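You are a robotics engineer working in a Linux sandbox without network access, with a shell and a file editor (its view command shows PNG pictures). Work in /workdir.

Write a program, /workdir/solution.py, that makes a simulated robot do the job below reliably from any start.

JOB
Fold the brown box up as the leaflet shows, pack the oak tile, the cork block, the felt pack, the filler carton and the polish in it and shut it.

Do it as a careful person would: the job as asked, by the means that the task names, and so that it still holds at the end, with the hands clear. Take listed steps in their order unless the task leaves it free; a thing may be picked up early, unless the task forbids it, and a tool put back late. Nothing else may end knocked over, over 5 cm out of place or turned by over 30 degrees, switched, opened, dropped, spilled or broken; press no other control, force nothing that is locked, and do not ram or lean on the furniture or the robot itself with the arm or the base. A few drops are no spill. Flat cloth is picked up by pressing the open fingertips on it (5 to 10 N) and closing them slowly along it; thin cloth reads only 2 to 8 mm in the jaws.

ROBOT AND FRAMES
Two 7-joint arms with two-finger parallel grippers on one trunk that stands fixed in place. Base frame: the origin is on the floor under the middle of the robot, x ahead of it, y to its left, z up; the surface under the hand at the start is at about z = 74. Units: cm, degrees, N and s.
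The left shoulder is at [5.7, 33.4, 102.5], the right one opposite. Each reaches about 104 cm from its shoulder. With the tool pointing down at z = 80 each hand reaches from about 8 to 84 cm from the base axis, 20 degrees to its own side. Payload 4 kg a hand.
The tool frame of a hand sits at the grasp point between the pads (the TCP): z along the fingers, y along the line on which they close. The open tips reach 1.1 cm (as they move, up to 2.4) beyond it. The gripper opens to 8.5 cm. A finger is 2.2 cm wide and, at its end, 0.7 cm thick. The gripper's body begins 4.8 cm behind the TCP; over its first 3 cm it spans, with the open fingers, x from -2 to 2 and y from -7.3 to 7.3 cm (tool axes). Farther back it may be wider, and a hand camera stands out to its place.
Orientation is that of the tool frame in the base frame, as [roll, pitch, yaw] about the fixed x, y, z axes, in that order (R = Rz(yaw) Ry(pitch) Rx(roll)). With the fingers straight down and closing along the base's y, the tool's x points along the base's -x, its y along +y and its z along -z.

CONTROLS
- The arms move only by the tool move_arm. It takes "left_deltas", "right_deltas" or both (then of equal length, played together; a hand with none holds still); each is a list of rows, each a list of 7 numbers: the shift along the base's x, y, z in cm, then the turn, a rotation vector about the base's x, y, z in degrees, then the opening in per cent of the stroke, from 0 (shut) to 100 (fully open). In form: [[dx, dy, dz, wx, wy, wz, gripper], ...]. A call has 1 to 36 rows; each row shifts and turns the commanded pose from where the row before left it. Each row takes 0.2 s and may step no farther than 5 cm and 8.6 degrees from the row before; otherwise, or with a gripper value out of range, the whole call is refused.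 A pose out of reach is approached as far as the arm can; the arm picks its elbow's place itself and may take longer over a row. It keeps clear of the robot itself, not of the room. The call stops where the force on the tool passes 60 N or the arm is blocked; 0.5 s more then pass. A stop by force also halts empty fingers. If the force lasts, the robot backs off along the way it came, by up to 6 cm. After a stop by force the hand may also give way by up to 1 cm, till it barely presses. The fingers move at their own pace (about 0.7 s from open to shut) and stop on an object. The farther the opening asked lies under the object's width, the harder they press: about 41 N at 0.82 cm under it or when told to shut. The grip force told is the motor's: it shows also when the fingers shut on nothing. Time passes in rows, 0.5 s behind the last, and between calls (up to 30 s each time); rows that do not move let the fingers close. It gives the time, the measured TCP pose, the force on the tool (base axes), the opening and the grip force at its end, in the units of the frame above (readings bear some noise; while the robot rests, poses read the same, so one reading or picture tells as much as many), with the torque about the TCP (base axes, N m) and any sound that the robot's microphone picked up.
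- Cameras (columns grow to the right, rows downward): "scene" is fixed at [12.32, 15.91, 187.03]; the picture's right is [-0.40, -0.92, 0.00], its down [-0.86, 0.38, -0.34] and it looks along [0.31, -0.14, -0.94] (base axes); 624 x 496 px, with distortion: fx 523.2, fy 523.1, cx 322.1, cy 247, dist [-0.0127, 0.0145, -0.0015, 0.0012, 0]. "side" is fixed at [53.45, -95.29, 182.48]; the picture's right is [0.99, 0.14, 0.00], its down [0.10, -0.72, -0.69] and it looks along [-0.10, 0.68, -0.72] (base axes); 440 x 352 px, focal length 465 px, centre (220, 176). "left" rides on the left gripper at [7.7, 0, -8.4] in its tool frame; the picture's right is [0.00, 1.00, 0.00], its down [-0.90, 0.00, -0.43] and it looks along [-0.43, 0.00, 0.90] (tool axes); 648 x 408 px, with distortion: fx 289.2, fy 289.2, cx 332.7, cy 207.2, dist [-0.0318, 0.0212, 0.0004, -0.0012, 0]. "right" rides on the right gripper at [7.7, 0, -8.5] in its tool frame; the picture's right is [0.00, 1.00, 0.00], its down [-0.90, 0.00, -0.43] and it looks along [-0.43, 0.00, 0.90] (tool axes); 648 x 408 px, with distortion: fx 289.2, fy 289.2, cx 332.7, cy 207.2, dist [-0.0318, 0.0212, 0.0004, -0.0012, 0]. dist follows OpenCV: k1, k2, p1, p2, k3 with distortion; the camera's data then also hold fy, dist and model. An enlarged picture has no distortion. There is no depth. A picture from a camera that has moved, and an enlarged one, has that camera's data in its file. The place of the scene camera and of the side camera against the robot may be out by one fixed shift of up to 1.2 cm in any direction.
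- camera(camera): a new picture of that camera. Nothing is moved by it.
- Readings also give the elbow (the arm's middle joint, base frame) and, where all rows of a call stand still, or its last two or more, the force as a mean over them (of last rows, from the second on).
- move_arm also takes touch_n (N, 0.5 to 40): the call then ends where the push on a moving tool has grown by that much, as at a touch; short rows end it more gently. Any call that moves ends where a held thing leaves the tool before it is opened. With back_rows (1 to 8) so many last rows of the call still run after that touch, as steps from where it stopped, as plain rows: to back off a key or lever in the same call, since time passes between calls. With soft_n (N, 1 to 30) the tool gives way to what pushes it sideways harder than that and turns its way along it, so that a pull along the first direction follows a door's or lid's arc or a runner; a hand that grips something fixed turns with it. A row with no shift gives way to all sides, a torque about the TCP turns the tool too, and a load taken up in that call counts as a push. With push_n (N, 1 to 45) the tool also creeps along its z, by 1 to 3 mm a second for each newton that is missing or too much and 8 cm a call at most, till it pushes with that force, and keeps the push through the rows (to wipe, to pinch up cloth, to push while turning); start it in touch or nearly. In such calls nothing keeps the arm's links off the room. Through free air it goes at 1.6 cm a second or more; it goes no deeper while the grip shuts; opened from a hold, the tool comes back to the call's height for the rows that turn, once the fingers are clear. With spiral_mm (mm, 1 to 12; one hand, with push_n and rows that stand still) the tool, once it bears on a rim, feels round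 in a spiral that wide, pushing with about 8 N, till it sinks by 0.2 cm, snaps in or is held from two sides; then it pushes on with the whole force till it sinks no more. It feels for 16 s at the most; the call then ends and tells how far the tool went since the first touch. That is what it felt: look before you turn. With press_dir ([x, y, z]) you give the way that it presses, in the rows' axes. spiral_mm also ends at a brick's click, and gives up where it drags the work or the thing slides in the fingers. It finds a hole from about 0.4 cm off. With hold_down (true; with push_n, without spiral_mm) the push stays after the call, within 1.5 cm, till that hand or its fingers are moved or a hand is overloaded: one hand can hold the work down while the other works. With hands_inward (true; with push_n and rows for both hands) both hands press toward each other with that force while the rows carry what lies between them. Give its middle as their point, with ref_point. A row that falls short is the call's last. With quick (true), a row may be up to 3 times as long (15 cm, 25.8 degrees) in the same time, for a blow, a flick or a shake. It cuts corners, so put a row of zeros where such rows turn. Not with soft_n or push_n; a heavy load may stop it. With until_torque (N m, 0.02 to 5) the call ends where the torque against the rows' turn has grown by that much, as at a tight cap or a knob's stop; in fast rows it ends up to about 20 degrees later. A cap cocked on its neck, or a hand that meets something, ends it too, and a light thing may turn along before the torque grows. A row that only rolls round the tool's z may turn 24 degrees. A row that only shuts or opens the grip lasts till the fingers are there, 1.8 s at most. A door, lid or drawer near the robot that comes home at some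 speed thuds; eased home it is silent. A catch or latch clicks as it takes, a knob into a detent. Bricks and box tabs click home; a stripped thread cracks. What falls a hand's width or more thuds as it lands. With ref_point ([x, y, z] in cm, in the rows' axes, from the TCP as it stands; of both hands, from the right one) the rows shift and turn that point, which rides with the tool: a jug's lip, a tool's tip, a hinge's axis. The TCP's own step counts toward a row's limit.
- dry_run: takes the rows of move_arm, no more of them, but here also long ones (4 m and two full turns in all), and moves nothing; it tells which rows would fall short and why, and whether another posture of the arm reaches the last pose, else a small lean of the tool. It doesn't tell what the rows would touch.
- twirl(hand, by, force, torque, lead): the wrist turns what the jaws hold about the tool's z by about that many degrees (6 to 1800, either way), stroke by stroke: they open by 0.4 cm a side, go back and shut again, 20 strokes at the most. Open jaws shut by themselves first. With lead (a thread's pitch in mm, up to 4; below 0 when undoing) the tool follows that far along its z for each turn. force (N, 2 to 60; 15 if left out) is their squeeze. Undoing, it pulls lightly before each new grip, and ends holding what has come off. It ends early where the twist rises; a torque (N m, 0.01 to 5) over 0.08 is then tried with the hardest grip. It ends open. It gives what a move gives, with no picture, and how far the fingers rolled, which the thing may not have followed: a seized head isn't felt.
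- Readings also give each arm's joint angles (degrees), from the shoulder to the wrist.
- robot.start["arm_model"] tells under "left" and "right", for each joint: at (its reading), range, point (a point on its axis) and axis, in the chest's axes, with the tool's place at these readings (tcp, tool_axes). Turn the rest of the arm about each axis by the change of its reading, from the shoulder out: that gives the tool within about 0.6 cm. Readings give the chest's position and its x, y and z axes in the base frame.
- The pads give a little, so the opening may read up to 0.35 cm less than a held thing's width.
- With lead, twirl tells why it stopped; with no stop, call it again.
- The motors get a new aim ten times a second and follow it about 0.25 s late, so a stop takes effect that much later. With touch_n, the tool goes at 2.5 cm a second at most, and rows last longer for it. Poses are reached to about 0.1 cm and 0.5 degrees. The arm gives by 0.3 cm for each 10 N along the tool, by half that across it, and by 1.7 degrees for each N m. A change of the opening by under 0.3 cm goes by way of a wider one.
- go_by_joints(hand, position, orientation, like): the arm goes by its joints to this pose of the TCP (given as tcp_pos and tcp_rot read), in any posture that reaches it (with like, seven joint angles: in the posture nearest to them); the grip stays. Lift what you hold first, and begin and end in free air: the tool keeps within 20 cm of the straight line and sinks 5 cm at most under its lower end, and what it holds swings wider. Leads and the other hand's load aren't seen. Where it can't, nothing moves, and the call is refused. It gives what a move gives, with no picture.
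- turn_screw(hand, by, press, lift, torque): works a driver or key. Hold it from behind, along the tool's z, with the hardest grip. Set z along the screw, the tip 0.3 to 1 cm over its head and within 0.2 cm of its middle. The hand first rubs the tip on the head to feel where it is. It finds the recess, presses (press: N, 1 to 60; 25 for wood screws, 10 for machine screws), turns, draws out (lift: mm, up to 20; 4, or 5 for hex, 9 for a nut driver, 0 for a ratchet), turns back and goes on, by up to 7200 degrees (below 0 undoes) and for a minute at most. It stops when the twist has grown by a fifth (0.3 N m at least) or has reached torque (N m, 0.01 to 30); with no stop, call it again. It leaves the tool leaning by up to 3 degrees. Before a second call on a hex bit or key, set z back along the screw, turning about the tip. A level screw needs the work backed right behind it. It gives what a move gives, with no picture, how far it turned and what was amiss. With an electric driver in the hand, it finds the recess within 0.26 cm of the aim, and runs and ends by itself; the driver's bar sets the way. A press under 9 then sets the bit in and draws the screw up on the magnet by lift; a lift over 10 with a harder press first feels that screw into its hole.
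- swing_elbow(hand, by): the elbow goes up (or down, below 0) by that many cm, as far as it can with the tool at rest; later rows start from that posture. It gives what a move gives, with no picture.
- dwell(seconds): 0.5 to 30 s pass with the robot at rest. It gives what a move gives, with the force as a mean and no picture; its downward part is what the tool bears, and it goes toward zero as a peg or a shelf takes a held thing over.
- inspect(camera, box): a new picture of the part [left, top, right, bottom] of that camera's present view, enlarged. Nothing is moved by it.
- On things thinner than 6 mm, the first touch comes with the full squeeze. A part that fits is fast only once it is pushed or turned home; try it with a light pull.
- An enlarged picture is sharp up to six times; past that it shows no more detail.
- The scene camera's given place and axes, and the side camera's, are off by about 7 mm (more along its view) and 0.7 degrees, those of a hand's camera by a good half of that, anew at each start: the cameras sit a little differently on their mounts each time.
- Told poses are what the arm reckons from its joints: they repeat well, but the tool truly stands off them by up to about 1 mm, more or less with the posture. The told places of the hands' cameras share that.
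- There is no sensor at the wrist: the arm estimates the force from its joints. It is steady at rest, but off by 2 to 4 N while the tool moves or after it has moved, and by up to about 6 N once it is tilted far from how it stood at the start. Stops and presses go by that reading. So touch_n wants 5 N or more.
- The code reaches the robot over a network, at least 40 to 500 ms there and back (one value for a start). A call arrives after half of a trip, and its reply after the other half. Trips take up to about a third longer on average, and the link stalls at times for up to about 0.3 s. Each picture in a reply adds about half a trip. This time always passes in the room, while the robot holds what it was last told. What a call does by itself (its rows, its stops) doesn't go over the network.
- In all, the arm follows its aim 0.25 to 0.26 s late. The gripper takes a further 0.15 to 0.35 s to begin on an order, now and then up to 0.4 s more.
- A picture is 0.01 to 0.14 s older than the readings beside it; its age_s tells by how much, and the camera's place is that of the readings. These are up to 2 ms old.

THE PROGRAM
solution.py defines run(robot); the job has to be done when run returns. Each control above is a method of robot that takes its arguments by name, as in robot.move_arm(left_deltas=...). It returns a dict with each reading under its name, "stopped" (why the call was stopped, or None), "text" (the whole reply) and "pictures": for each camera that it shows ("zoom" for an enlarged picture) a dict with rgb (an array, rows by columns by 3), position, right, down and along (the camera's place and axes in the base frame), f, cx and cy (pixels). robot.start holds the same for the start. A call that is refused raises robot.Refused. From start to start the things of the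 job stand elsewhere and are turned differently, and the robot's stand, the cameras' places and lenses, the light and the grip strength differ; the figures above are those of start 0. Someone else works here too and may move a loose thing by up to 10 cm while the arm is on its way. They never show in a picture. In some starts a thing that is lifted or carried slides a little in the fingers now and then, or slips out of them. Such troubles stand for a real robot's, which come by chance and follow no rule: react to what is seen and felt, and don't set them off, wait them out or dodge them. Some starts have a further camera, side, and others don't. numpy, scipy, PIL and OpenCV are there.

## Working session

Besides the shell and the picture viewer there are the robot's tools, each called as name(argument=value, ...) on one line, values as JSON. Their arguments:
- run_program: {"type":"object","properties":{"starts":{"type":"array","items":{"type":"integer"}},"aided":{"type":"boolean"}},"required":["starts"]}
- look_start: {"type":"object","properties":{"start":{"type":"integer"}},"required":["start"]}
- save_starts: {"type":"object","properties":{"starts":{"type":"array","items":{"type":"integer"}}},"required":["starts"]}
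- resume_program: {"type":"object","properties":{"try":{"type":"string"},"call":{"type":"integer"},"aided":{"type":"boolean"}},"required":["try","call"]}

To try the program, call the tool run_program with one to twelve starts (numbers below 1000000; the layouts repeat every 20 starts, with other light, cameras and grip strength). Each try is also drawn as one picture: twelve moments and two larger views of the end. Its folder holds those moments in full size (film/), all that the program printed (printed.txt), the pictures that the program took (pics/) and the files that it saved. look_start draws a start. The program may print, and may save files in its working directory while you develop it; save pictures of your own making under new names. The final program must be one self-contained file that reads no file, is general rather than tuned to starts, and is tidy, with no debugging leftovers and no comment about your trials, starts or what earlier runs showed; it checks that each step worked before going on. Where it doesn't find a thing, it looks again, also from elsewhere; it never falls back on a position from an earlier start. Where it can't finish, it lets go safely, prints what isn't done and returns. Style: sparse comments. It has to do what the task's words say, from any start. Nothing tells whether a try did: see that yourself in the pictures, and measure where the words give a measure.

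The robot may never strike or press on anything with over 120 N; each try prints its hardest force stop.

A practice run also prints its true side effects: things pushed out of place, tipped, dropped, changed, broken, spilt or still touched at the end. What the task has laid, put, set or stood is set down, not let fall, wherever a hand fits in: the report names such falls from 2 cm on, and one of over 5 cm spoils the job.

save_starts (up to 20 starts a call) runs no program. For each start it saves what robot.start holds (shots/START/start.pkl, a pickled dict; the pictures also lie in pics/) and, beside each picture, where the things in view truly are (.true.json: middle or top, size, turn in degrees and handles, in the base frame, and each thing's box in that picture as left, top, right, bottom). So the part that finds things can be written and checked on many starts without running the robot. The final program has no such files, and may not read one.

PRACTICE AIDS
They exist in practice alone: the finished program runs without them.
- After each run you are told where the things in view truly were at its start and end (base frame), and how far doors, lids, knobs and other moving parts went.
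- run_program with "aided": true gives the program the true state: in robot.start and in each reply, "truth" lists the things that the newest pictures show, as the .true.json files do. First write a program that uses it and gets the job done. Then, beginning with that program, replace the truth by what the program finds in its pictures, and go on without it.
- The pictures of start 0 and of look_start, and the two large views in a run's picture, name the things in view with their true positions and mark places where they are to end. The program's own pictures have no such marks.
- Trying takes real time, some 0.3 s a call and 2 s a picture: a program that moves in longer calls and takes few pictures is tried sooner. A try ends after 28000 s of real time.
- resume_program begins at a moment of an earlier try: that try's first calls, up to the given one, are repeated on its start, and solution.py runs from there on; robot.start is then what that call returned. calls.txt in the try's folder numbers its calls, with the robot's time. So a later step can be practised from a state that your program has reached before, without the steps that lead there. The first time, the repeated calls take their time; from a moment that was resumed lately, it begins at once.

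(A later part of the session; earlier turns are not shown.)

```bash
cd /workdir && cat vis.py
```

```text
# Tints run between two ends, as print or shade mixes in.
TINTS = {'oak tile': ((-0.02, 0.11, 0.2), (0.0, 0.08, -0.05)), 'cork block': ((0.09, -0.15, 0.05), (0.11, -0.18, -0.2)),
         'felt pack': ((-0.58, -0.04, -0.25), (-0.28, 0.11, 0.22)), 'filler carton': ((0.65, 0.09, -0.65), (0.2, 0.15, 0.0)),
         'polish': ((-0.11, 0.14, 0.45), (-0.07, 0.03, 0.1)), 'card': ((0.0, 0.0, 0.1), (0.03, -0.05, -1.2)),
         'table': ((-0.36, 0.14, -0.1), (-0.34, 0.08, -1.2)), 'grey': ((-0.15, 0.24, 0.3), (-0.15, 0.2, -2.0))}
TO_TINT, BLACK = np.float32([[1, 0, 0], [-1, -1, 1], [0, 1, 0]]), 4
TINT_SPREAD = np.array([0.04, 0.035, 0.2], np.float32)
TABLE_TINT = np.array([-0.35, 0.13, -0.2])
CAMERA_LEEWAY = np.array([0.7, 0.7, 1.5, 0.7, 0.7, 0.7])


class View:
    """A picture. Its tint is log(R/G), log(B/G) and log G, each less that of the card."""

    def __init__(self, camera, picture, offsets):
        self.camera, self.offsets = camera, offsets
        self.position = np.array(picture['position'], float)
        self.axes = np.array([picture[key] for key in ('right', 'down', 'along')], float).T
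        self.focal = np.array([picture['f'], picture.get('fy') or picture['f']])
        self.centre = np.array([picture['cx'], picture['cy']])
        self.lens = np.zeros(5) if picture.get('dist') is None else picture['dist']
        tint = np.log(cv2.GaussianBlur(np.asarray(picture['rgb'], np.float32), (0, 0), 0.7) + BLACK) @ TO_TINT
        some = tint[::4, ::4][tint[::4, ::4, 2] > 4.2]
        table, card = some[some[:, 0] < -0.12] - TABLE_TINT, some[(some[:, 0] > 0.03) & (some[:, 1] < -0.09)]
        sample = table if len(table) > min(800, len(card)) else card
        self.card_tint = np.median(sample if len(sample) else tint.reshape(-1, 3), 0).astype(np.float32)
        self.tint = tint - self.card_tint
        red, blue, light = cv2.split(self.tint)
        self.table = ((red < -0.25) & (light > -1.2)).astype(np.float32)
        self.card = ((red > -0.08) & (red < 0.3) & (blue < 0.06) & (light > -1.5)).astype(np.float32)
        self.white = ((np.abs(red + 0.12) < 0.07) & (blue > 0.1) & (light > -0.15)).astype(np.float32)

    @cached_property
    def likeness(self):
        """For each of TINTS, how much each pixel looks like it rather than like the others, from 0 to 1."""
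        nearness = {}
        for name, ends in TINTS.items():
            clipped = np.minimum((ends + self.card_tint) @ np.linalg.inv(TO_TINT), np.log(255 + BLACK)) @ TO_TINT
            a, b = np.float32(clipped - self.card_tint) / TINT_SPREAD
            off = self.tint / TINT_SPREAD - a
            off -= np.clip(off @ (b - a) / max((b - a) @ (b - a), 0.01), 0, 1)[..., None] * (b - a)
            nearness[name] = np.exp(-2 * np.linalg.norm(off, axis=2))
        total = sum(nearness.values()) + np.float32(0.001)
        return {name: np.minimum(1, 1.4 * near / total) for name, near in nearness.items()}

    def project(self, points, offset=None):
        offset = self.offsets[self.camera] if offset is None else offset
        seen = ((points - self.position) @ self.axes - offset[:3]) @ turn(offset[3:])
        x, y = np.moveaxis(np.clip(seen[..., :2] / np.maximum(seen[..., 2:], 0.5), -3, 3), -1, 0)
        k1, k2, p1, p2, k3 = self.lens
        r2 = np.minimum(x * x + y * y, 2.2)
        scale = 1 + r2 * (k1 + r2 * (k2 + r2 * k3))
        bent = [x * scale + 2 * p1 * x * y + p2 * (r2 + 2 * x * x), y * scale + 2 * p2 * x * y + p1 * (r2 + 2 * y * y)]
        return np.stack(bent, -1) * self.focal + self.centre

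    def read(self, image, points):
        return pick(image, self.project(points))

    def silhouette(self, pose, bends):
        mask = np.zeros(self.card.shape, np.uint8)
        for name, (R, t) in frames(bends).items():
            points = np.vstack([CORNERS[name], RIMS[name][0]]) @ R.T + t
            points = placed(np.vstack([points + CARD / 2 * R[:, 2], points - CARD / 2 * R[:, 2]]), pose)
            seen = (points - self.position) @ self.axes
            points = points[np.abs(seen[:, :2]).max(1) < 3 * seen[:, 2]]
            if len(points) > 2:
                cv2.fillConvexPoly(mask, cv2.convexHull(np.int32(8 * self.project(points))), 1, shift=3)
        return mask.astype(np.float32)

    def edges(self, pose, bends, span):
        """Finds where card gives way to table within span cm of the box's outline.

        Gives the flat points, the pixels found for them, the normals in the picture and a weight (0 where none was found).
        """
        flat, points, tangents, normals = {}, [], [], []
        for name, (R, t) in frames(bends).items():
            p, n = RIMS[name]
            spin = turn(pose[2] * UP) @ R
            sight = (self.position - placed(p @ R.T + t, pose)) @ spin
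            flat[name] = p - CARD / 2 * np.sign(sight[:, 2:] * (sight * n).sum(1, keepdims=True)) * UP
            points.append(placed(flat[name] @ R.T + t, pose))
            tangents.append(np.cross(n, UP) @ spin.T)
            normals.append(n @ spin.T)
        points = np.vstack(points)
        pixels = self.project(points)
        normal = (self.project(points + 0.1 * np.vstack(tangents)) - pixels)[:, ::-1] * [1, -1]
        normal *= np.sign((normal * (self.project(points + 0.1 * np.vstack(normals)) - pixels)).sum(1, keepdims=True))
        normal /= np.linalg.norm(normal, axis=1, keepdims=True) + 1e-9
        scale = self.focal[0] / np.maximum((points - self.position) @ self.axes[:, 2], 8)
        steps = np.arange(-30, 31)
        red = pick(self.tint[..., 0] + 0.17, pixels[:, None] + steps[:, None] * normal[:, None]) - 0.17
        card, table = [pick(image, pixels[:, None] + steps[:, None] * normal[:, None]) > 0.9 for image in (self.card, self.table)]
        fall = (red[:, 2:-4] - red[:, 4:-2]) * card[:, :-6] * table[:, 6:] * (np.abs(steps[3:-3]) <= 1 + span * scale[:, None])
        best = fall.argmax(1)
        window = np.take_along_axis(red, best[:, None] + np.arange(7), 1)
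        share = np.clip((window - window[:, -1:]) / np.maximum(window[:, :1] - window[:, -1:], 0.1), 0, 1)
        found = (fall.max(1) > 0.06) & (pick(self.silhouette(pose, bends), pixels[:, None] + [[2], [4]] * normal[:, None]).max(1) < 0.5)
        return flat, pixels + (steps[best] - 0.8 + share.sum(1))[:, None] * normal, normal, found / (0.4 + 0.05 * scale)


def pick(image, pixels):
    flat = np.ascontiguousarray(pixels, np.float32).reshape(-1, pixels.shape[-2], 2)
    parts = [cv2.remap(image, flat[k:k + 30000], None, cv2.INTER_LINEAR) for k in range(0, len(flat), 30000)]
    return np.concatenate(parts).reshape(pixels.shape[:-1] + image.shape[2:])


def search(score, pose, span, step, finest=0.1):
    """The pose with the highest score within span of a pose, on ever finer grids."""
    span, step = np.array(span, float), np.array(step, float)
    while True:
        poses = pose + grid(*[np.arange(-round(a / b), round(a / b) + 1) * b for a, b in zip(span, step)])
        scores = np.concatenate([score(poses[k:k + 2000]) for k in range(0, len(poses), 2000)])
        pose = poses[scores.argmax()]
        if step[0] <= finest:
            return pose, scores.max()
        span, step = step, step / 3


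def locate_box(views, pose, bends, span):
    """A coarse pose: the one at which the panels cover most card and least table."""
    points = np.vstack(folded({name: p - 0.5 * n for name, (p, n) in RIMS.items()}, bends))[::4]
    images = [view.card - 2 * view.table for view in views]
    return search(lambda poses: sum(view.read(image, placed(points, poses)).mean(1) for view, image in zip(views, images)),
                  pose, span, (2.5, 2.5, 7.5), 0.3)[0]


def locate_bend(views, pose, bends, name):
    """A panel's coarse bend: the one, near to that expected, at which the box covers most card and least table."""
    middle = placed(folded(CORNERS, bends)[list(PANELS).index(name)], pose).mean(0)
    images = [(view.card - view.table) * np.float32(np.linalg.norm(middle - view.position) / view.focal[0]) ** 2 for view in views]

    def area(bend):
        return sum((view.silhouette(pose, {**bends, name: bend}) * image).sum() for view, image in zip(views, images))
    return max(np.arange(0.0, 115, 6), key=lambda bend: area(bend) - 0.08 * abs(bend - bends[name]))


def fit_box(views, pose, bends, fast=(), calibrate=False):
    """Fits the outline to the pictures, with the cameras' offsets if asked. Gives the pose, the bends and the edge points' number."""
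    slack, bends = [name for name, bend in bends.items() if bend and name not in fast], dict(bends)
    offsets = views[0].offsets
    cameras = sorted({view.camera for view in views}) if calibrate else []
    prior = np.concatenate([pose, [bends[name] for name in slack], np.zeros(6 * len(cameras))])
    leeway = np.concatenate([[1, 1, 2], [4] * len(slack)] + [CAMERA_LEEWAY * (0.55 if c in HANDS else 1) for c in cameras])

    def unpack(x):
        bends.update(zip(slack, x[3:]))
        offsets.update(zip(cameras, x[3 + len(slack):].reshape(-1, 6).copy()))
        return x[:3]

    def misses(x):
        pose = unpack(x)
        where = frames(bends)
        parts = []
        for view, (flat, pixels, normal, weight) in zip(views, found):
            points = np.vstack([flat[name] @ R.T + t for name, (R, t) in where.items()])[weight > 0]
            miss = ((view.project(placed(points, pose)) - pixels[weight > 0]) * normal[weight > 0]).sum(1) * weight[weight > 0]
            parts.append(0.4 * miss / (1 + miss ** 2) ** 0.3)
        return np.concatenate(parts + [(x - prior) / leeway])
    x = np.concatenate([prior[:3 + len(slack)]] + [offsets[c] for c in cameras])
    for span in (2.5, 1.2, 0.5, 0.25):
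        found = [view.edges(unpack(x), bends, span) for view in views]
        result = least_squares(misses, x, x_scale=leeway, max_nfev=8)
        x = result.x
    return unpack(x), bends, sum(np.count_nonzero(edge[3]) for edge in found)


def locate_leaflet(views, box_pose):
    """The leaflet's pose: white paper above its foot, bare table before the foot and beside it."""
    paper = LEAFLET[::5] * [0.94, 0.96, 0.94] + [0.3, 0, 0.5]
    foot, before = grid([0.4], np.linspace(-20.5, 20.5, 40), [0.65]), grid([-0.6], np.linspace(-21, 21, 40), [0])
    beside = grid(np.linspace(0, 0.4, 8), [-1, 1]) @ [[15.7, 0, 25.5], [0, 22.5, 0]]

    def score(poses):
        return sum(weight * view.read(view.white, placed(points, poses)).mean(1) for view in views
                   for weight, points in ((1, paper), (1, foot), (-1, before), (-0.5, beside)))
    return search(score, np.append(placed([[24, 0, 0]], box_pose)[0, :2], box_pose[2]), (12, 21, 30), (1, 3, 3), 0.2)[0]


def locate_thing(view, name, size, pose, span, level=0.0):
    """The pose of a thing that lies at that level within span cm of a pose, and a score up to 1."""
    inner = np.vstack([top_rim(name, size, inset) for inset in (-0.15, -0.45, -1.0)])
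    outer = np.vstack([top_rim(name, size, outset) for outset in (0.15, 0.45)])
    around = top_rim(name, size, 1.2)
    own, ground = view.likeness[name], view.likeness['table'] + view.likeness['card']

    def score(poses, every=1):
        def read(image, points, height=level):
            return view.read(image, placed(points[::every] + height * UP, poses))
        spill = np.minimum(read(own, outer), read(own, outer, level - size[2]))
        return (read(own, inner).mean(1) - spill.mean(1)) * np.minimum(1, 2.5 * read(ground, around).mean(1))
    turns = name != ROUND
    pose = search(lambda poses: score(poses, 5), pose, (span, span, 90 * turns), (1.2, 1.2, 30), 1.2)[0]
    pose = search(lambda poses: score(poses, 2), pose, (2.4, 2.4, 90 * turns), (0.6, 0.6, 10), 0.6)[0]
    return search(score, pose, (0.6, 0.6, 9 * turns), (0.2, 0.2, 3), 0.05)
```

```bash
cd /workdir && cat plan.py dev.py mk.py
```

```text
Thing = namedtuple('Thing', 'pose size level')
Option = namedtuple('Option', 'cost poses detail', defaults=[None])
Route = namedtuple('Route', 'cost way swivels spheres touchy')
Choice = namedtuple('Choice', 'cost hand poses detail swivel spheres room')


class Bench(Rig):
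    """Keeps track of what is on the table, and finds ways for the arms among it."""

    def __init__(self, robot):
        super().__init__(robot)
        self.offsets = {camera: np.zeros(6) for camera in robot.start['pictures']}
        self.views = [View(camera, picture, self.offsets) for camera, picture in robot.start['pictures'].items()]
        self.bends = dict.fromkeys(PANELS, 0.0)
        self.fast = set()
        self.things = {}
        self.in_sight = set()
        self.leaflet = None
        self.chosen, self.failed = (), []

    def take_views(self):
        self.views = [View(camera, self.call('camera', camera=camera)['pictures'][camera], self.offsets) for camera in self.offsets]

    def find_box(self, span=(12.5, 12.5, 37.5)):
        """Tells whether the box is in the pictures."""
        guess = locate_box(self.views, self.pose, self.bends, span)
        guesses = [self.pose] + [guess] * bool(np.any(np.abs(guess - self.pose) > [1.2, 1.2, 3]))
        pose, bends, count = max((fit_box(self.views, guess, self.bends, self.fast) for guess in guesses), key=lambda fit: fit[2])
        if count > 50:
            self.pose, self.bends = pose, bends
        return count > 50

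    def find_thing(self, name, span=13):
        known = self.things.get(name)
        pose, span = (known.pose, span) if known else (self.pose, 70)
        size, best = SIZES[name], 0.55
        self.in_sight.discard(name)
        for view in self.views:
            found, score = locate_thing(view, name, size, pose, span)
            level = CARD * bool(np.all(np.abs(self.to_box(found)[:2]) < SIDE_U))
            if level:
                found, score = locate_thing(view, name, size, found, 0, level)
            steepness = unit(view.position - at_height(found, TABLE))[2]
            score *= np.interp(steepness, [0.3, 0.6, 0.9], [0.5, 0.85, 1]) * (1.15 if view.camera in HANDS else 0.9)
            if score > best:
                found[2] = pose[2] + wrap(found[2] - pose[2], 90 if size[0] == size[1] else 180)
                best, self.things[name] = score, Thing(found, size, level)
                self.in_sight.add(name)

    def look(self, expected=None):
        """Finds the box and the things anew, with the bends of the panels that were worked on. Tells whether anything has moved."""
        pose, things = self.pose, dict(self.things)
        self.take_views()
        self.bends.update(expected or {})
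        for name in expected or {}:
            self.bends[name] = locate_bend(self.views, self.pose, self.bends, name)
        if not self.find_box() and not self.find_box((35, 35, 60)):
            raise Trouble('the box is not to be seen')
        for name in things:
            self.find_thing(name)
        return (np.any(np.abs(self.pose - pose) > [1, 1, 3])
                or any(np.linalg.norm(self.things[name].pose[:2] - thing.pose[:2]) > 2 for name, thing in things.items()))

    def survey(self):
        """Looks at the blank with the hands turned two ways, which also tells how the cameras sit on their mounts."""
        before = None
        for cam in (90, 0, 90, 0, None):
            if self.find_box((22.5, 35, 45)):
                self.leaflet = locate_leaflet(self.views, self.pose)
                place = fit_box([view for view in self.views if view.camera not in HANDS], self.pose, self.bends)[0]
                if before and np.all(np.abs(place - before[0]) < [0.6, 0.6, 1]):
                    self.pose = fit_box(before[1] + self.views, self.pose, self.bends, calibrate=True)[0]
                    break
                before = place, self.views
            if cam is None:
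                raise Trouble('the box blank is not to be found')
            self.go_to_lookouts(cam)
            self.take_views()
        self.leaflet = locate_leaflet(before[1] + self.views, self.pose)
        for views in (before[1], self.views):
            self.views = views
            for name in SIZES:
                self.find_thing(name, 70)

    def seek(self, name):
        for cam, spread in ((90, 0), (90, 22), (0, 12), (-90, 8)):
            self.go_to_lookouts(cam, spread)
            self.look()
            self.find_thing(name, 70)
            if name in self.in_sight:
                return
        raise Trouble('it is not to be seen')

    def obstacles(self, box=True, but=None):
        """Points in the base frame on the leaflet, the things and, if asked, the box's raised panels."""
        parts = [np.zeros((1, 3))]
        if self.leaflet is not None:
            parts.append(placed(LEAFLET - 0.5 * U, self.leaflet))
        for name, (pose, size, level) in self.things.items():
            if name != but:
                top = np.vstack([top_rim(name, size, inset) for inset in (0, -1, -2)])
                parts.append(placed(np.vstack([top, top - UP]) + level * UP, pose))
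        if box:
            points = np.vstack(folded(FIELDS, self.bends))
            parts.append(placed(points[points[:, 2] > 1], self.pose))
        return np.vstack(parts)

    def rank(self, hand, options, obstacles):
        """Weighs each option with each place of the elbow, and sorts them."""
        tips, attitudes, openings = (np.array([[pose[k] for pose in option.poses] for option in options]) for k in range(3))
        tree, choices = cKDTree(obstacles), []
        for swivel, dislike in SWIVELS.items():
            joints, strain, spheres = self.posture(hand, tips, attitudes, openings, swivel)
            room = (tree.query(spheres[..., :3], distance_upper_bound=8)[0] - spheres[..., 3]).min(-1)
            roll = np.abs(joints[:, 0, 6] - self.reading(hand, 'joint angles')[6])
            wound = np.ptp(joints, axis=1).max(-1) > 300
            costs = (strain + 40 * excess(0.8, room)).max(1) + dislike + 0.03 * roll + 100 * wound
            for tip, A, _ in (choice.poses[0] for choice in self.failed if choice.hand == hand):
                costs += 6 * (np.abs(tips[:, 0] - tip).max(1) < 1) + 6 * (np.abs(attitudes[:, 0] - A).max((1, 2)) < 0.1)
            choices += [Choice(option.cost + cost, hand, option.poses, option.detail, swivel, shape.reshape(-1, 4), least)
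                        for option, cost, shape, least in zip(options, costs, spheres, room.min(1))]
        return sorted(choices, key=lambda choice: choice.cost)

    def plan(self, works, helps, obstacles=None):
        """Picks one of the hands' options in works, and one for the other hand from helps(hand, detail), that go together."""
        obstacles = self.obstacles(box=False) if obstacles is None else obstacles
        least, best, helpers = np.inf, None, {}
        for hand, options in works.items():
            for work in self.rank(hand, options, obstacles)[:30]:
                if work.cost > least:
                    break
                key = hand, str(work.detail)
                if key not in helpers:
                    helpers[key] = self.rank(OTHER[hand], helps(OTHER[hand], work.detail), self.obstacles())
                for helper in helpers[key]:
                    if work.cost + helper.cost > least:
                        break
                    room = gap(work.spheres, helper.spheres)
                    cost = work.cost + helper.cost + 15 * excess(3, room) + excess(7, room)
                    if cost < least:
                        least, best = cost, (work, helper)
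        return best

    @staticmethod
    def lookouts(hand, cam=90, spread=0):
        """Places over the hand's own end of the box."""
        out = OUTWARD[hand]
        return [Option(0.3 * (abs(u) + v), [(np.array([u, 6 + out * (16 + spread + v), 18.0]), attitude(-out * cam), 0)])
                for u in (6, 0, -6, -12) for v in (0, 8, 16)]

    def route(self, hand, goal, roll, count, bulge, obstacles):
        """A way to a goal that bulges aside and goes over the obstacles. It is touchy if a straying elbow would straighten the wrist."""
        share = np.linspace(0, 1, count)[:, None]
        p, A = self.aimed(hand), self.att(hand)
        tips = p + share * (goal.tip - p) + np.sqrt(sin(180 * share).clip(0)) * bulge
        attitudes = turn(share * rotvec_between(A[:, 2], goal.attitude[:, 2])) @ A @ turn(share * roll * UP)
        swivels = np.linspace(self.swivel(hand), goal.swivel, count)
        spheres = self.posture(hand, tips, attitudes, max(goal.opening, self.opening[hand]), swivels)[2][:, :len(HAND_SHAPE) - 3, None]
        near = np.linalg.norm(spheres[..., :2] - obstacles[:, :2], axis=-1) < spheres[..., 3] + 4
        need = tips[:, 2] + (near * (obstacles[:, 2] + 2 + spheres[..., 3] - spheres[..., 2])).max((1, 2))
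        raised = np.where(need > tips[:, 2], need, 0)
        tips[:, 2] = np.max([need, np.append(raised[1:], 0), np.append(0, raised[:-1])], 0)
        _, strain, spheres = self.posture(hand, tips, attitudes, goal.opening, swivels)
        cost = strain.max() + 0.3 * np.linalg.norm(bulge) + 0.3 * tips[:, 2].max()
        touchy = min(self.posture(hand, tips, attitudes, 0, swivels + stray)[0][:, 5].min() for stray in (-30, -15, 15, 30)) < 18
        return Route(cost, [(tip, A, goal.opening) for tip, A in zip(tips, attitudes)] + [goal.tip], swivels, spheres[1:-1], touchy)

    def travel(self, goals):
        rolls, count = {}, 4
        for hand, goal in goals.items():
            A = self.att(hand)
            tilt = rotvec_between(A[:, 2], goal.attitude[:, 2])
            roll = bearing(goal.attitude[:, 0] @ turn(tilt) @ A)
            wanted = OUTWARD[hand] * (self.posture(hand, *goal)[0][6] - self.reading(hand, 'joint angles')[6])
            rolls[hand] = roll + 360 * round((wanted - roll) / 360)
            rows = max(np.linalg.norm([*tilt, rolls[hand]]) / 8.2, np.linalg.norm(goal.tip - self.aimed(hand)) / 3.5)
            count = max(count, int(rows) + 2)
        obstacles = self.obstacles()
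        routes = [[self.route(hand, goals[hand], rolls[hand], count, np.array([u, OUTWARD[hand] * v, 0]), obstacles)
                   for u, v in ((0, 0), (0, 8), (-8, 0), (8, 0), (-8, 10), (0, 18))] for hand in HANDS]
        left, right = min(((a, b) for a in routes[0] for b in routes[1]),
                          key=lambda pair: pair[0].cost + pair[1].cost + 10 * excess(4, gap(pair[0].spheres, pair[1].spheres)))
        stride = 5 if left.touchy or right.touchy else count + 1
        for end in range(stride, count + 1 + stride, stride):
            self.move({'left': left.way[end - stride:end], 'right': right.way[end - stride:end]}, step=4.8)
            for hand, route in zip(HANDS, (left, right)):
                self.set_elbow(hand, route.swivels[min(end, count - 1)])
                self.settle(hand)

    def reach(self, goals):
        """Takes both hands to their goals through free air."""
        self.rise()
        for hand in HANDS:
            self.settle(hand)
            joints = self.reading(hand, 'joint angles')
            if joints[5] < 0 or (joints[1] < 0 and abs(joints[0]) > 45):
                self.rise([hand], 24)
                self.unwind(hand)
        self.travel(goals)

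    def settle(self, hand):
        """In free air, takes the hand's measured pose for its aim if the two have come apart."""
        (p, R), (q, S) = self.aim[hand], self.measured(hand)
        if np.linalg.norm(p - q) > 0.5 or np.linalg.norm(rotvec(R @ S.T)) > 2:
            self.aim[hand] = q, S

    def go_to(self, choices):
        self.chosen = choices
        self.reach({choice.hand: Goal(*choice.poses[0], choice.swivel) for choice in choices})

    def go_to_lookouts(self, *how):
        self.go_to(self.plan({'left': self.lookouts('left', *how)}, lambda hand, _: self.lookouts(hand, *how)))

    def take_places(self, plan):
        """Goes to the first poses of what plan() picks and looks; plans anew if something was moved meanwhile."""
        for _ in range(4):
            choices = plan()
            self.go_to(choices)
            if not self.look():
                return choices
        raise Trouble('things keep moving')

    def let_go(self):
        """Sets down or frees whatever the hands hold, and lifts them off the work."""
        for hand in HANDS:
            try:
                if self.grips(hand):
                    width = self.reading(hand, 'width')
                    if width > 1.4:
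                        self.move({hand: [at_height(self.tip(hand), -1)]}, step=0.5, touch_n=8)
                    self.move({hand: [(self.tip(hand), None, width + 1.2)]}, rest=4)
                self.move({hand: [self.tip(hand), self.tip(hand) - 3 * self.att(hand)[:, 2]]})
                self.rise([hand])
            except Trouble as trouble:
                print(f'The {hand} hand did not get clear: {trouble}')


# ---- development harness ----
import pickle, base64, traceback, time, sys
def fmt(x):
    if isinstance(x, np.ndarray) and x.shape == (3, 3):
        w = rotvec_between(UP, -x[:, 2]); return f"A({bearing((turn(-w) @ x)[:, 0]):.0f};{w[1]:.0f},{-w[0]:.0f})"
    if isinstance(x, np.ndarray): return str(np.round(x, 1).tolist()).replace(' ', '').replace('.0,', ',').replace('.0]', ']')
    if isinstance(x, (tuple, list)): return '(' + ' '.join(map(fmt, x)) + ')'
    if isinstance(x, float): return f'{x:.1f}'
    return str(x)
def panel(n):
    n = n[10:].replace('left', 'near').replace('right', 'far').replace('lid wing', 'wing').replace('lid flap', 'flap').replace('side wall', 'side')
    return n
def abbr(n): return {'far wing': 'Fw', 'near wing': 'Nw', 'flap': 'flap', 'lid': 'lid'}.get(n) or ''.join(w[0] for w in n.replace('near', 'N').replace('far', 'F').split())
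LINES = []
def log(s, loud=False):
    LINES.append(s)
    if loud or LOUD: print(s)
LOUD = False
class Spy:
    def __init__(self, robot):
        self.robot, self.start, self.Refused = robot, robot.start, robot.Refused
        self.n = CALL0; self.truth = {x['name']: x for x in robot.start.get('truth', [])}; self.g = None; self.shown = {}
    def __getattr__(self, name):
        f = getattr(self.robot, name)
        def call(**kw):
            self.n += 1
            r = f(**kw)
            self.truth.update({x['name']: x for x in r.get('truth', [])})
            for k, v in r.items():
                if 'out of reach' in k: log(f'SHORT #{self.n} {k[:5]} {v} {r[k.split()[0].split("_")[0] + "_joint angles"]}', True)
                if k == 'heard': log(f'SOUND #{self.n} {v}')
            if r.get('stopped'): log(f'STOP #{self.n} ' + r['stopped'][:150])
            return r
        return call
def true_pose(g):
    b = g.robot.truth['brown box']; return np.array(b['centre'][:2] + [b['yaw']])
def true_thing(g, n):
    b = g.robot.truth[n]; return np.array(b['centre'][:2] + [b['yaw'] + 90 * (n == 'oak tile')])
def say(g, tag, hands):
    s = f" #{g.robot.n} t{g.last['time_s']:.0f} {tag} "
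    for h in hands:
        s += f"{h[0]}:{fmt(g.tip(h))} F{fmt(np.round(g.force(h)))} " + (f"w{g.last[h + '_width']:.2f}/{g.last[h + '_gripper_force']:.0f} " if g.last[h + '_width'] > .1 else '')
    for n, x in g.robot.truth.items():
        if n == 'brown box':
            v = np.append(g.to_box(x['centre'])[:2], [x['yaw'] - g.pose[2], x['tilt']])
            if np.abs(v - g.robot.shown.get(n, 9)).max() > .15: s += f"box{fmt(v)} "; g.robot.shown[n] = v
        if 'now' in x and n.startswith('brown') and abs(x['now'] - g.robot.shown.get(n, 0)) > 1.5:
            s += f"{abbr(panel(n))}={x['now']:.0f} "; g.robot.shown[n] = x['now']
    log(s)
def patch(cls, name):
    def deco(f):
        old = getattr(cls, name); setattr(cls, name, lambda self, *a, **k: f(self, partial(old, self), *a, **k))
    return deco
SLOW = []
@patch(Rig, 'move')
def _(g, old, ways, step=3.0, rest=0, **o):
    tag = sys._getframe(2).f_code.co_name; n = max(map(len, ways.values()))
    try:
        if (tag, n) not in SLOW: return old(ways, step, rest, **o)
        for i in range(n):
            old({h: [w[min(i, len(w) - 1)]] for h, w in ways.items()}, step, rest if i == n - 1 else 0, **o); say(g, f' s{i}', ways)
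    finally: say(g, tag, ways)
@patch(Rig, 'set_elbow')
def _(g, old, hand, swivel):
    if abs(g.swivel(hand) - swivel) > 12: log(f' elbow {hand} {g.swivel(hand):.0f}->{swivel} q{fmt(g.reading(hand, "joint angles").round())}')
    old(hand, swivel)
@patch(Bench, 'plan')
def _(g, old, *a):
    r = old(*a)
    log(' plan ' + ' + '.join(f'{c.hand[0]} c{c.cost:.0f} {fmt(c.poses[0][0])}{fmt(c.poses[0][1])} sw{c.swivel}' for c in r) + f' gap{gap(r[0].spheres, r[1].spheres):.1f}')
    return r
def seen(g, tag):
    T = g.robot.truth; s = f' {tag} #{g.robot.n} '
    if 'brown box' in T:
        s += 'err' + fmt(g.pose - true_pose(g)); now = {panel(n): x['now'] for n, x in T.items() if 'now' in x}
        s += ''.join(f' {abbr(n)}={b:.0f}/{now[n]:.0f}' for n, b in g.bends.items() if n in now and abs(b - now[n]) > 3)
        for n, t in g.things.items():
            if n in T:
                e = t.pose - true_thing(g, n); e[2] = wrap(e[2], 90 if n == 'felt pack' else 180) * (n != ROUND)
                if np.abs(e / [.45, .45, 4]).max() > 1: s += f' {n[:3]}{fmt(e)}'
    else: s += fmt(g.pose) + ''.join(f' {abbr(n)}={b:.0f}' for n, b in g.bends.items() if b) + ''.join(f' {n[:3]}{fmt(g.to_box(t.pose)[:2])}' for n, t in g.things.items())
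    log(s + ''.join(f' no-{n[:3]}' for n in g.things if n not in g.in_sight))
@patch(Bench, 'look')
def _(g, old, *a, **k):
    r = old(*a, **k); seen(g, 'MOVED' if r else 'look'); return r
SAVED = {}
LOOKS = []
@patch(Bench, 'take_views')
def _(g, old):
    old(); LOOKS.append((g.robot.n, state(g), pickle.dumps(g.robot.truth)))
@patch(Job, 'slid')
def _(g, old, name, work):
    r = old(name, work); t = g.robot.truth.get(name)
    log(f' slid {fmt(r)}' + (f" true {fmt(g.to_box(t['centre']) - at_height(SLOTS[name], CARD + SIZES[name][2] / 2) - g.tip(work.hand) + work.poses[3][0])} tilt {t['tilt']}" if t else ''))
    return r
def state(g): return pickle.dumps({k: ({n: tuple(t) for n, t in v.items()} if k == 'things' else v) for k, v in g.__dict__.items() if k not in ('robot', 'last', 'arm', 'views', 'chosen', 'failed')})
def run(robot):
    spy = Spy(robot); g = Job(spy)
    if STATE:
        g.__dict__.update(pickle.loads(base64.b64decode(STATE))); g.things = {n: Thing(*t) for n, t in g.things.items()}
    steps = list({'find the box': g.survey, **g.steps()}.items())
    try:
        for k, (title, step) in list(enumerate(steps))[FIRST:LAST + 1]:
            SAVED[k] = (spy.n, state(g)); log(f'== {k} {title} #{spy.n} t{g.last.get("time_s", 0):.0f}')
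            if not g.attempt(title, step): log('FAILED ' + title, True); break
            if k == 0: seen(g, 'survey'); log(' offsets ' + ' '.join(c + fmt(o) for c, o in g.offsets.items()))
        else:
            SAVED[k + 1] = (spy.n, state(g)); log(f'DONE #{spy.n} t{g.last["time_s"]:.0f} cpu{time.process_time():.0f}', True)
    except Exception as e:
        log(traceback.format_exc()); log(f'CRASH {e!r} line {traceback.extract_tb(e.__traceback__)[-1].lineno}', True)
    finally:
        pickle.dump(SAVED, open('saved.pkl', 'wb')); pickle.dump(LOOKS, open('looks.pkl', 'wb')); open('log.txt', 'w').write('\n'.join(LINES) + '\n')
@patch(Bench, 'let_go')
def _(g, old):
    log(f'TROUBLE #{g.robot.n} {sys.exc_info()[1]}'); old()
# usage: mk.py final | mk.py LAST [run-prefix FIRST]   (extra.py is appended if present)
import sys,glob,pickle,base64,os
src=''.join(open(f).read() for f in ('geo.py','vis.py','rig.py','plan.py','job.py'))
if sys.argv[1]!='final':
    state,n,first='',0,0
    if len(sys.argv)>2:
        run=sorted(glob.glob(f'runs/{sys.argv[2]}*'))[-1]; first=int(sys.argv[3])
        n,s=pickle.load(open(glob.glob(run+'/**/saved.pkl',recursive=True)[0],'rb'))[first]
        state=base64.b64encode(s).decode(); print('resume',run,n)
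    src+=f'\nSTATE={state!r}\nCALL0={n}\nFIRST={first}\nLAST={sys.argv[1]}\n'+open('dev.py').read()+(open('extra.py').read() if os.path.exists('extra.py') else '')
compile(src,'solution.py','exec'); open('solution.py','w').write(src)
```

```bash
cd /workdir && for s in 24 33 34; do echo "=== $s"; awk '/^== 8/{f=1} /^== 9/{f=0} f' runs/041_start$s/log.txt | cut -c1-190 | head -32; done
```

```text
=== 24
== 8 lock the front wall #123 t252
 plan r c3 [0,-18.9,11.5]A(180;-0,-0) sw32 + l c1 [0,6,9]A(90;-0,8) sw32 gap7.1
 #124 t261 travel l:[-0,6,8.9] F[1,2,1] r:[-0,-18.8,11.6] F[1,0,-1] w5.84/0 
 look #128 err[0.1,0.1,-0.3] wt=62/56 iw=0/8 Ffe=95/92 no-cor
 #129 t266 hold_down l:[-0.1,6,1.2] F[2,2,2] box[-0,-0.1,0.3,0] 
 #130 t269 hold_down l:[-0.1,6,0.4] F[-1,6,41] 
 #131 t273 lock_front r:[-0.2,-9.9,2.8] F[-1,0,6] w5.88/1 iw=22 wt=98 fw=89 Nfe=92 
STOP #132 stopped in row 8 (right hand): the held thing left the tool; the commanded pose is now the measured one
 #132 t275 lock_front r:[0,-9.6,1.2] F[0,0,1] w2.92/4 iw=54 
TROUBLE #132 stopped in row 8 (right hand): the held thing left the tool; the commanded pose is now the measured one
 #133 t277 let_go l:[-0.2,6.4,3.2] F[-0,3,1] Ffe=90 
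 #134 t278 rise l:[-0.3,6.4,8.9] F[0,1,2] 
 #135 t279 let_go r:[0.1,-9.5,4.2] F[-1,1,-2] w2.88/3 box[-0,-0.3,0.3,6] bw=2 Nfe=90 
 #136 t281 rise r:[0,-9.5,9] F[-0,1,-2] w2.88/3 box[-0,-0.6,0.3,12] iw=52 
 MOVED #140 err[5.5,8.8,2.1] fw=51/88 wt=62/96 iw=0/51 Ffe=95/90 no-cor
 plan r c7 [0,-18.9,11.7]A(180;-8,-0) sw32 + l c6 [0,6,9]A(90;-0,-0) sw32 gap5.3
 #141 t287 travel l:[-0,6.1,8.8] F[0,2,1] r:[0,-18.8,11.7] F[-2,0,-1] w5.88/0 box[-1.1,-9.5,-2.1,0] bw=0 iw=28 wt=57 fw=51 
 MOVED #145 err[0.1,0.1,0.1] iw=0/28 Ffe=95/89 cor[-0.4,-0.5,4.3]
 plan r c7 [0,-18.9,11.7]A(180;-8,-0) sw32 + l c6 [0,6,9]A(90;-0,-0) sw32 gap5.3
 #146 t294 travel l:[-0.1,6,8.9] F[1,3,1] r:[-0,-18.8,11.6] F[0,1,-0] w5.88/0 box[-0,-0.2,-0.1,0] 
 look #150 err[0.1,0.1,0.1] iw=0/28 Ffe=95/89 cor[-0.4,-0.5,4.3] no-cor
 #151 t299 hold_down l:[-0,6.1,0.9] F[-1,-0,2] 
 #152 t301 hold_down l:[-0,6.1,0.3] F[-3,9,44] 
 #153 t305 lock_front r:[-0,-10.6,3.2] F[-2,-9,17] w6.05/8 wt=95 fw=32 Nfe=87 
 #154 t308 lock_front r:[-0,-9.4,1.3] F[-1,1,2] w2.79/0 box[0.1,0.2,-0.1,0] iw=37 wt=138 fw=9 Nfe=114 
 #155 t310 lock_front r:[0,-10.2,1.3] F[-2,1,2] fw=10 Nfe=115 
 #156 t312 lock_front r:[0,-10.1,1.1] F[-1,2,3] w3.00/0 iw=39 fw=7 Nfe=110 
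 #157 t314 lock_front r:[0,-10.1,6.8] F[-0,0,-1] fw=12 Nfe=116 
 #158 t318 lock_front r:[-0.2,-10.5,3.8] F[0,1,0] 
 #159 t321 lock_front r:[-0.4,-10.7,3.2] F[0,1,1] Ns=89 wt=136 Fs=89 
 #160 t325 lock_front r:[-0.5,-10.9,2.6] F[-2,1,-0] 
 #161 t327 rise l:[-0,6.2,8.9] F[1,1,2] r:[-0.5,-10.8,8.9] F[0,1,-1] 
=== 33
== 8 lock the front wall #125 t214
 plan r c3 [0,-18.9,11.5]A(0;-0,-0) sw32 + l c3 [0,6,9]A(180;-8,8) sw32 gap4.6
 #126 t221 travel l:[-0.1,6,9] F[1,-0,-1] r:[0.1,-18.8,11.5] F[1,-1,0] w5.81/0 
 elbow right 45->32.0 q[-47,47,-66,101,47,65,-56]
 look #131 err[-0,0.1,0.2] wt=61/55 iw=0/8
 #132 t226 hold_down l:[0,6,1.4] F[-0,-0,0] 
 #133 t228 hold_down l:[-0,6,0.4] F[2,5,32] 
 #134 t232 lock_front r:[0.1,-9.9,2.8] F[1,-0,7] w5.92/2 iw=24 wt=97 fw=88 
STOP #135 stopped in row 8 (right hand): the held thing left the tool; the commanded pose is now the measured one
 #135 t235 lock_front r:[0.1,-9.5,1.1] F[2,-1,2] w2.89/2 iw=56 Ffe=90 Nfe=90 
TROUBLE #135 stopped in row 8 (right hand): the held thing left the tool; the commanded pose is now the measured one
 #136 t236 let_go l:[-0.5,6.4,3.3] F[1,-1,0] 
 #137 t237 rise l:[-0.4,6.5,8.9] F[0,0,-2] 
 #138 t238 let_go r:[0.2,-9.6,4.2] F[0,-0,-1] w2.96/3 box[0.1,-0.4,-0.2,6] iw=54 bw=2 
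 #139 t239 rise r:[0.2,-9.6,9] F[1,-1,-0] w2.96/3 box[0.1,-0.7,-0.2,11] 
 MOVED #143 err[0.1,-0.4,0.6] fw=51/88 wt=61/96 iw=0/52 Ns=84/91
 plan r c7 [0,-18.9,11.7]A(0;-8,-0) sw32 + l c11 [0,6,9]A(180;-8,16) sw32 gap5.8
 #144 t244 travel l:[0.1,6.1,8.9] F[1,0,-1] r:[0.1,-18.9,11.6] F[0,-2,-1] w5.85/0 box[-0,-5.1,-0.6,0] iw=28 wt=57 fw=51 bw=0 
 MOVED #148 err[-0,0.1,0.5] wt=62/57 iw=0/28
 plan r c7 [0,-18.9,11.7]A(0;-8,-0) sw32 + l c11 [0,6,9]A(180;-16,8) sw32 gap4.7
 #149 t248 travel l:[0.2,6,8.9] F[-0,-1,0] r:[0.1,-18.9,11.6] F[0,-1,0] w5.85/0 box[0.1,-0.1,-0.5,0] 
 look #153 err[-0,0.1,0.5] wt=61/57 iw=0/28
 #154 t251 hold_down l:[0.1,6,1.4] F[1,-1,1] 
 #155 t253 hold_down l:[0.1,6,0.6] F[-0,4,34] 
 #156 t258 lock_front r:[0,-10.7,3.1] F[1,-9,10] w6.15/7 iw=32 wt=94 fw=31 Nfe=87 
 #157 t260 lock_front r:[-0,-9.6,1.2] F[-0,-1,3] w3.09/0 box[0.1,0.6,-0.5,0] iw=34 wt=140 fw=4 Ffe=108 Nfe=108 
 #158 t262 lock_front r:[-0,-10.3,1.3] F[1,-1,2] fw=7 Ffe=111 Nfe=111 
 #159 t263 lock_front r:[-0,-10.3,1.2] F[0,0,3] w2.99/0 iw=36 wt=137 fw=2 Ffe=101 Nfe=101 
 #160 t265 lock_front r:[-0,-10.2,6.9] F[-0,-1,-0] iw=21 wt=79 fw=22 Ffe=93 Nfe=91 
 #161 t268 lock_front r:[-0.5,-10.4,4] F[-0,-2,1] 
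 #162 t271 lock_front r:[-0.7,-10.5,3.5] F[0,-0,1] 
 #163 t275 lock_front r:[-0.9,-10.5,2.9] F[1,-0,-0] 
=== 34
== 8 lock the front wall #230 t395
 plan r c3 [0,-18.9,11.5]A(0;-0,-0) sw32 + l c1 [0,6,9]A(0;-0,8) sw32 gap4.6
 #231 t404 travel l:[-0,6,9] F[0,-0,0] r:[0,-18.9,11.6] F[0,2,2] w5.85/0 
 look #235 err[0.1,0,0.4] wt=63/56 iw=0/9
 #236 t409 hold_down l:[-0,6,1.2] F[-1,-0,-1] 
 #237 t411 hold_down l:[-0,6,0.3] F[1,6,40] 
 #238 t415 lock_front r:[-0,-9.8,2.9] F[-1,2,7] w5.97/2 wt=91 iw=30 fw=86 
STOP #239 stopped in row 8 (right hand): the held thing left the tool; the commanded pose is now the measured one
 #239 t417 lock_front r:[0,-9.4,1.3] F[-2,1,1] w2.93/3 wt=98 iw=53 fw=89 Nfe=91 Ffe=91 
TROUBLE #239 stopped in row 8 (right hand): the held thing left the tool; the commanded pose is now the measured one
 #240 t418 let_go l:[0,6.5,3.2] F[-1,1,-1] 
 #241 t420 rise l:[0.1,6.4,8.9] F[0,-1,-2] 
 #242 t421 let_go r:[0.1,-9.5,4.3] F[-1,1,1] w2.96/4 box[-0.1,-0.3,-0.4,6] bw=2 
 #243 t423 rise r:[0.1,-9.6,9] F[-1,0,-1] w2.96/3 box[0,-0.7,-0.4,11] iw=51 
 look #247 err[-0.2,0.9,0.1] fw=59/88 wt=64/96 iw=0/51 Ns=86/91
 plan r c8 [0,-18.9,11.7]A(0;-8,-0) sw32 + l c6 [0,6,9]A(0;-0,-0) sw32 gap3.3
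 #248 t428 travel l:[0.1,5.9,8.9] F[0,-0,1] r:[0,-19,11.7] F[-1,1,0] w5.85/0 box[-0.1,-2.9,0.9,0] wt=57 iw=28 fw=51 bw=0 
 MOVED #252 err[0,0.1,-0.5] wt=66/57 iw=0/28 Nbe=96/92
 plan r c7 [0,-18.9,11.7]A(0;-8,-0) sw32 + l c6 [0,6,9]A(0;-0,-0) sw32 gap3.3
 #253 t434 travel l:[0,5.9,8.8] F[0,0,-0] r:[0,-19,11.6] F[-0,0,1] w5.85/0 box[-0,-0,0.5,0] Ffe=89 
 look #257 err[0,0.1,-0.5] wt=66/57 iw=0/28
 #258 t439 hold_down l:[0,5.9,1] F[0,-1,0] 
 #259 t441 hold_down l:[0.1,6,0.3] F[0,7,42] 
 #260 t445 lock_front r:[0,-10.9,3.1] F[-2,-7,10] w6.08/6 wt=94 iw=32 fw=31 Nfe=89 
STOP #261 stopped in row 8 (left hand): the force on the tool passed its limit at 60 N (the readings are from after the stop); the commanded pose is now the mea
 #261 t448 lock_front r:[0.2,-11.7,2] F[2,-0,4] w2.77/1 wt=123 iw=28 fw=1 Nfe=95 Ffe=95 
TROUBLE #261 stopped in row 8 (left hand): the force on the tool passed its limit at 60 N (the readings are from after the stop); the commanded pose is now the measured one
 #262 t449 let_go l:[0.1,6.2,3.3] F[-1,0,-2] Nfe=93 Ffe=93 
 #263 t450 rise l:[0.2,6.1,8.9] F[-0,-0,-1] 
 #264 t452 let_go r:[-0.4,-11.7,4.8] F[-1,-0,0] w2.74/0 box[-0.3,0.8,-0.5,0] wt=82 iw=19 fw=21 
 #265 t453 rise r:[-0.5,-11.8,9] F[-1,0,1] w2.74/0 wt=70 
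 look #269 err[0,-0.1,-0.2] fw=33/21 iw=0/18 Nfe=90/93
```

```bash
cd /workdir && for s in 25 30 35; do echo "=== $s"; awk '/^== 8/{f=1} /^== 9/{f=0} f' runs/041_start$s/log.txt | cut -c1-190 | head -22; done
```

```text
=== 25
== 8 lock the front wall #129 t230
 plan r c3 [0,-18.9,11.5]A(0;-0,-0) sw32 + l c1 [0,6,9]A(180;-0,8) sw32 gap4.6
 #130 t238 travel l:[0,6,8.9] F[0,-0,-0] r:[0.1,-18.8,11.6] F[-1,2,-1] w5.79/0 
 elbow right 48->32.0 q[-55,42,-80,122,50,60,-64]
 look #135 err[-0.1,0.2,0.5] wt=65/56 iw=0/8 Ns=89/84 Nfe=90/-16 Nbe=90/94 Ffe=94/90 fil[0.4,1.1,-28.4]
 #136 t244 hold_down l:[0.1,5.8,1.2] F[1,1,1] 
 #137 t246 hold_down l:[0,5.9,0.2] F[-1,7,40] 
 #138 t250 lock_front r:[-0.1,-9.7,2.9] F[-1,4,11] w5.95/3 iw=50 wt=74 fw=82 
 #139 t252 lock_front r:[-0,-9.6,1.1] F[0,-1,4] w2.91/3 iw=69 wt=86 fw=88 
 #140 t253 lock_front r:[-0,-10.3,1.1] F[1,-0,2] w1.41/28 box[0.1,-0.1,0.5,0] iw=102 wt=71 
 #141 t255 lock_front r:[-0,-10.6,1.1] F[2,6,-4] w0.93/30 iw=109 fw=90 
 #142 t256 lock_front r:[-0.1,-10.3,1] F[-0,-1,1] w3.01/0 iw=100 wt=78 
 #143 t258 lock_front r:[-0,-10.2,6.7] F[-0,-2,0] 
SOUND #144 click, click
 #144 t261 lock_front r:[-0,-10.2,5.1] F[1,-2,26] iw=84 wt=95 
 #145 t263 rise l:[0.2,5.8,9.1] F[-1,2,-0] r:[-0,-10.1,9] F[1,-1,-1] box[0,-0.3,-0.5,0] 
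 look #149 err[-0,0.1,0.5] Ns=91/85 Nfe=90/-63 fil[0.4,1.2,-30.4] no-fel
=== 30
== 8 lock the front wall #130 t240
 plan r c3 [0,-18.9,11.5]A(0;-0,-0) sw32 + l c2 [0,6,9]A(90;-0,8) sw32 gap7.1
 #131 t248 travel l:[0,6,8.9] F[-0,0,0] r:[0.2,-18.7,11.6] F[1,1,-0] w5.85/0 box[0,-0.1,-0.5,0] 
 look #135 err[-0,0.1,0.5] wt=63/55 iw=0/5 cor[-0.4,-0.7,0.5]
 #136 t253 hold_down l:[0.1,6,1.3] F[0,1,1] 
 #137 t255 hold_down l:[-0,5.9,0.3] F[0,5,34] 
 #138 t259 lock_front r:[0.1,-9.8,2.9] F[1,0,7] w5.88/2 iw=20 wt=97 fw=88 
 #139 t261 lock_front r:[0.2,-9.6,1.3] F[1,-4,7] w2.81/5 iw=54 
 #140 t263 lock_front r:[0.2,-10.1,1.3] F[3,1,4] w1.89/36 iw=83 Nfe=90 wt=83 Ffe=90 
 #141 t265 lock_front r:[0.1,-10.6,1.4] F[2,4,-0] w0.93/27 box[-0,-0.2,-0.5,0] iw=109 wt=71 fw=90 
 #142 t267 lock_front r:[0,-10.2,1.1] F[1,1,0] w3.03/0 iw=100 wt=79 
 #143 t268 lock_front r:[0.1,-10,6.8] F[0,-1,-0] 
SOUND #144 click, click
 #144 t272 lock_front r:[0.1,-10.1,5] F[3,-0,23] iw=84 wt=95 
 #145 t273 rise l:[-0.1,5.9,9] F[-1,1,-0] r:[0.3,-9.9,9] F[1,-0,-1] 
 look #149 err[0,0.1,0.3] cor[-0.4,-0.7,2.5]
=== 35
== 8 lock the front wall #168 t269
 plan r c3 [0,-18.9,11.5]A(0;-0,-0) sw32 + l c1 [0,6,9]A(0;-0,8) sw32 gap4.6
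 #169 t276 travel l:[-0.1,6,9] F[-0,1,-0] r:[-0,-18.9,11.5] F[-3,2,-0] w5.81/0 box[0,-0.1,-0.1,0] 
 look #173 err[0,0.2,0.1] wt=67/38 iw=0/29
 #174 t279 hold_down l:[-0.1,5.9,1.2] F[-0,3,-1] 
 #175 t281 hold_down l:[-0.1,6,0.3] F[-1,8,39] 
 #176 t285 lock_front r:[-0.1,-10,2.7] F[-1,-0,4] w5.84/1 iw=51 wt=73 fw=90 
 #177 t287 lock_front r:[-0.1,-9.6,1.1] F[-2,1,3] w2.84/2 iw=58 wt=96 fw=89 Ffe=90 Nfe=90 
 #178 t288 lock_front r:[-0.2,-10.5,1.3] F[-5,-3,4] w0.92/38 iw=110 wt=71 
 #179 t290 lock_front r:[-0.2,-10.3,1] F[-1,-1,-0] w3.00/0 iw=104 wt=74 
 #180 t292 lock_front r:[-0.1,-10.3,6.7] F[-2,0,0] 
SOUND #181 click, click
 #181 t295 lock_front r:[-0.1,-10.2,5.1] F[-0,2,25] iw=88 wt=91 
 #182 t296 rise l:[-0.2,5.9,9] F[-1,2,-1] r:[-0.2,-10.2,9] F[-2,0,-1] 
 look #186 err[0.1,0.1,0.1] wt=95/91 iw=85/88 fel[0.5,1,-2]
```

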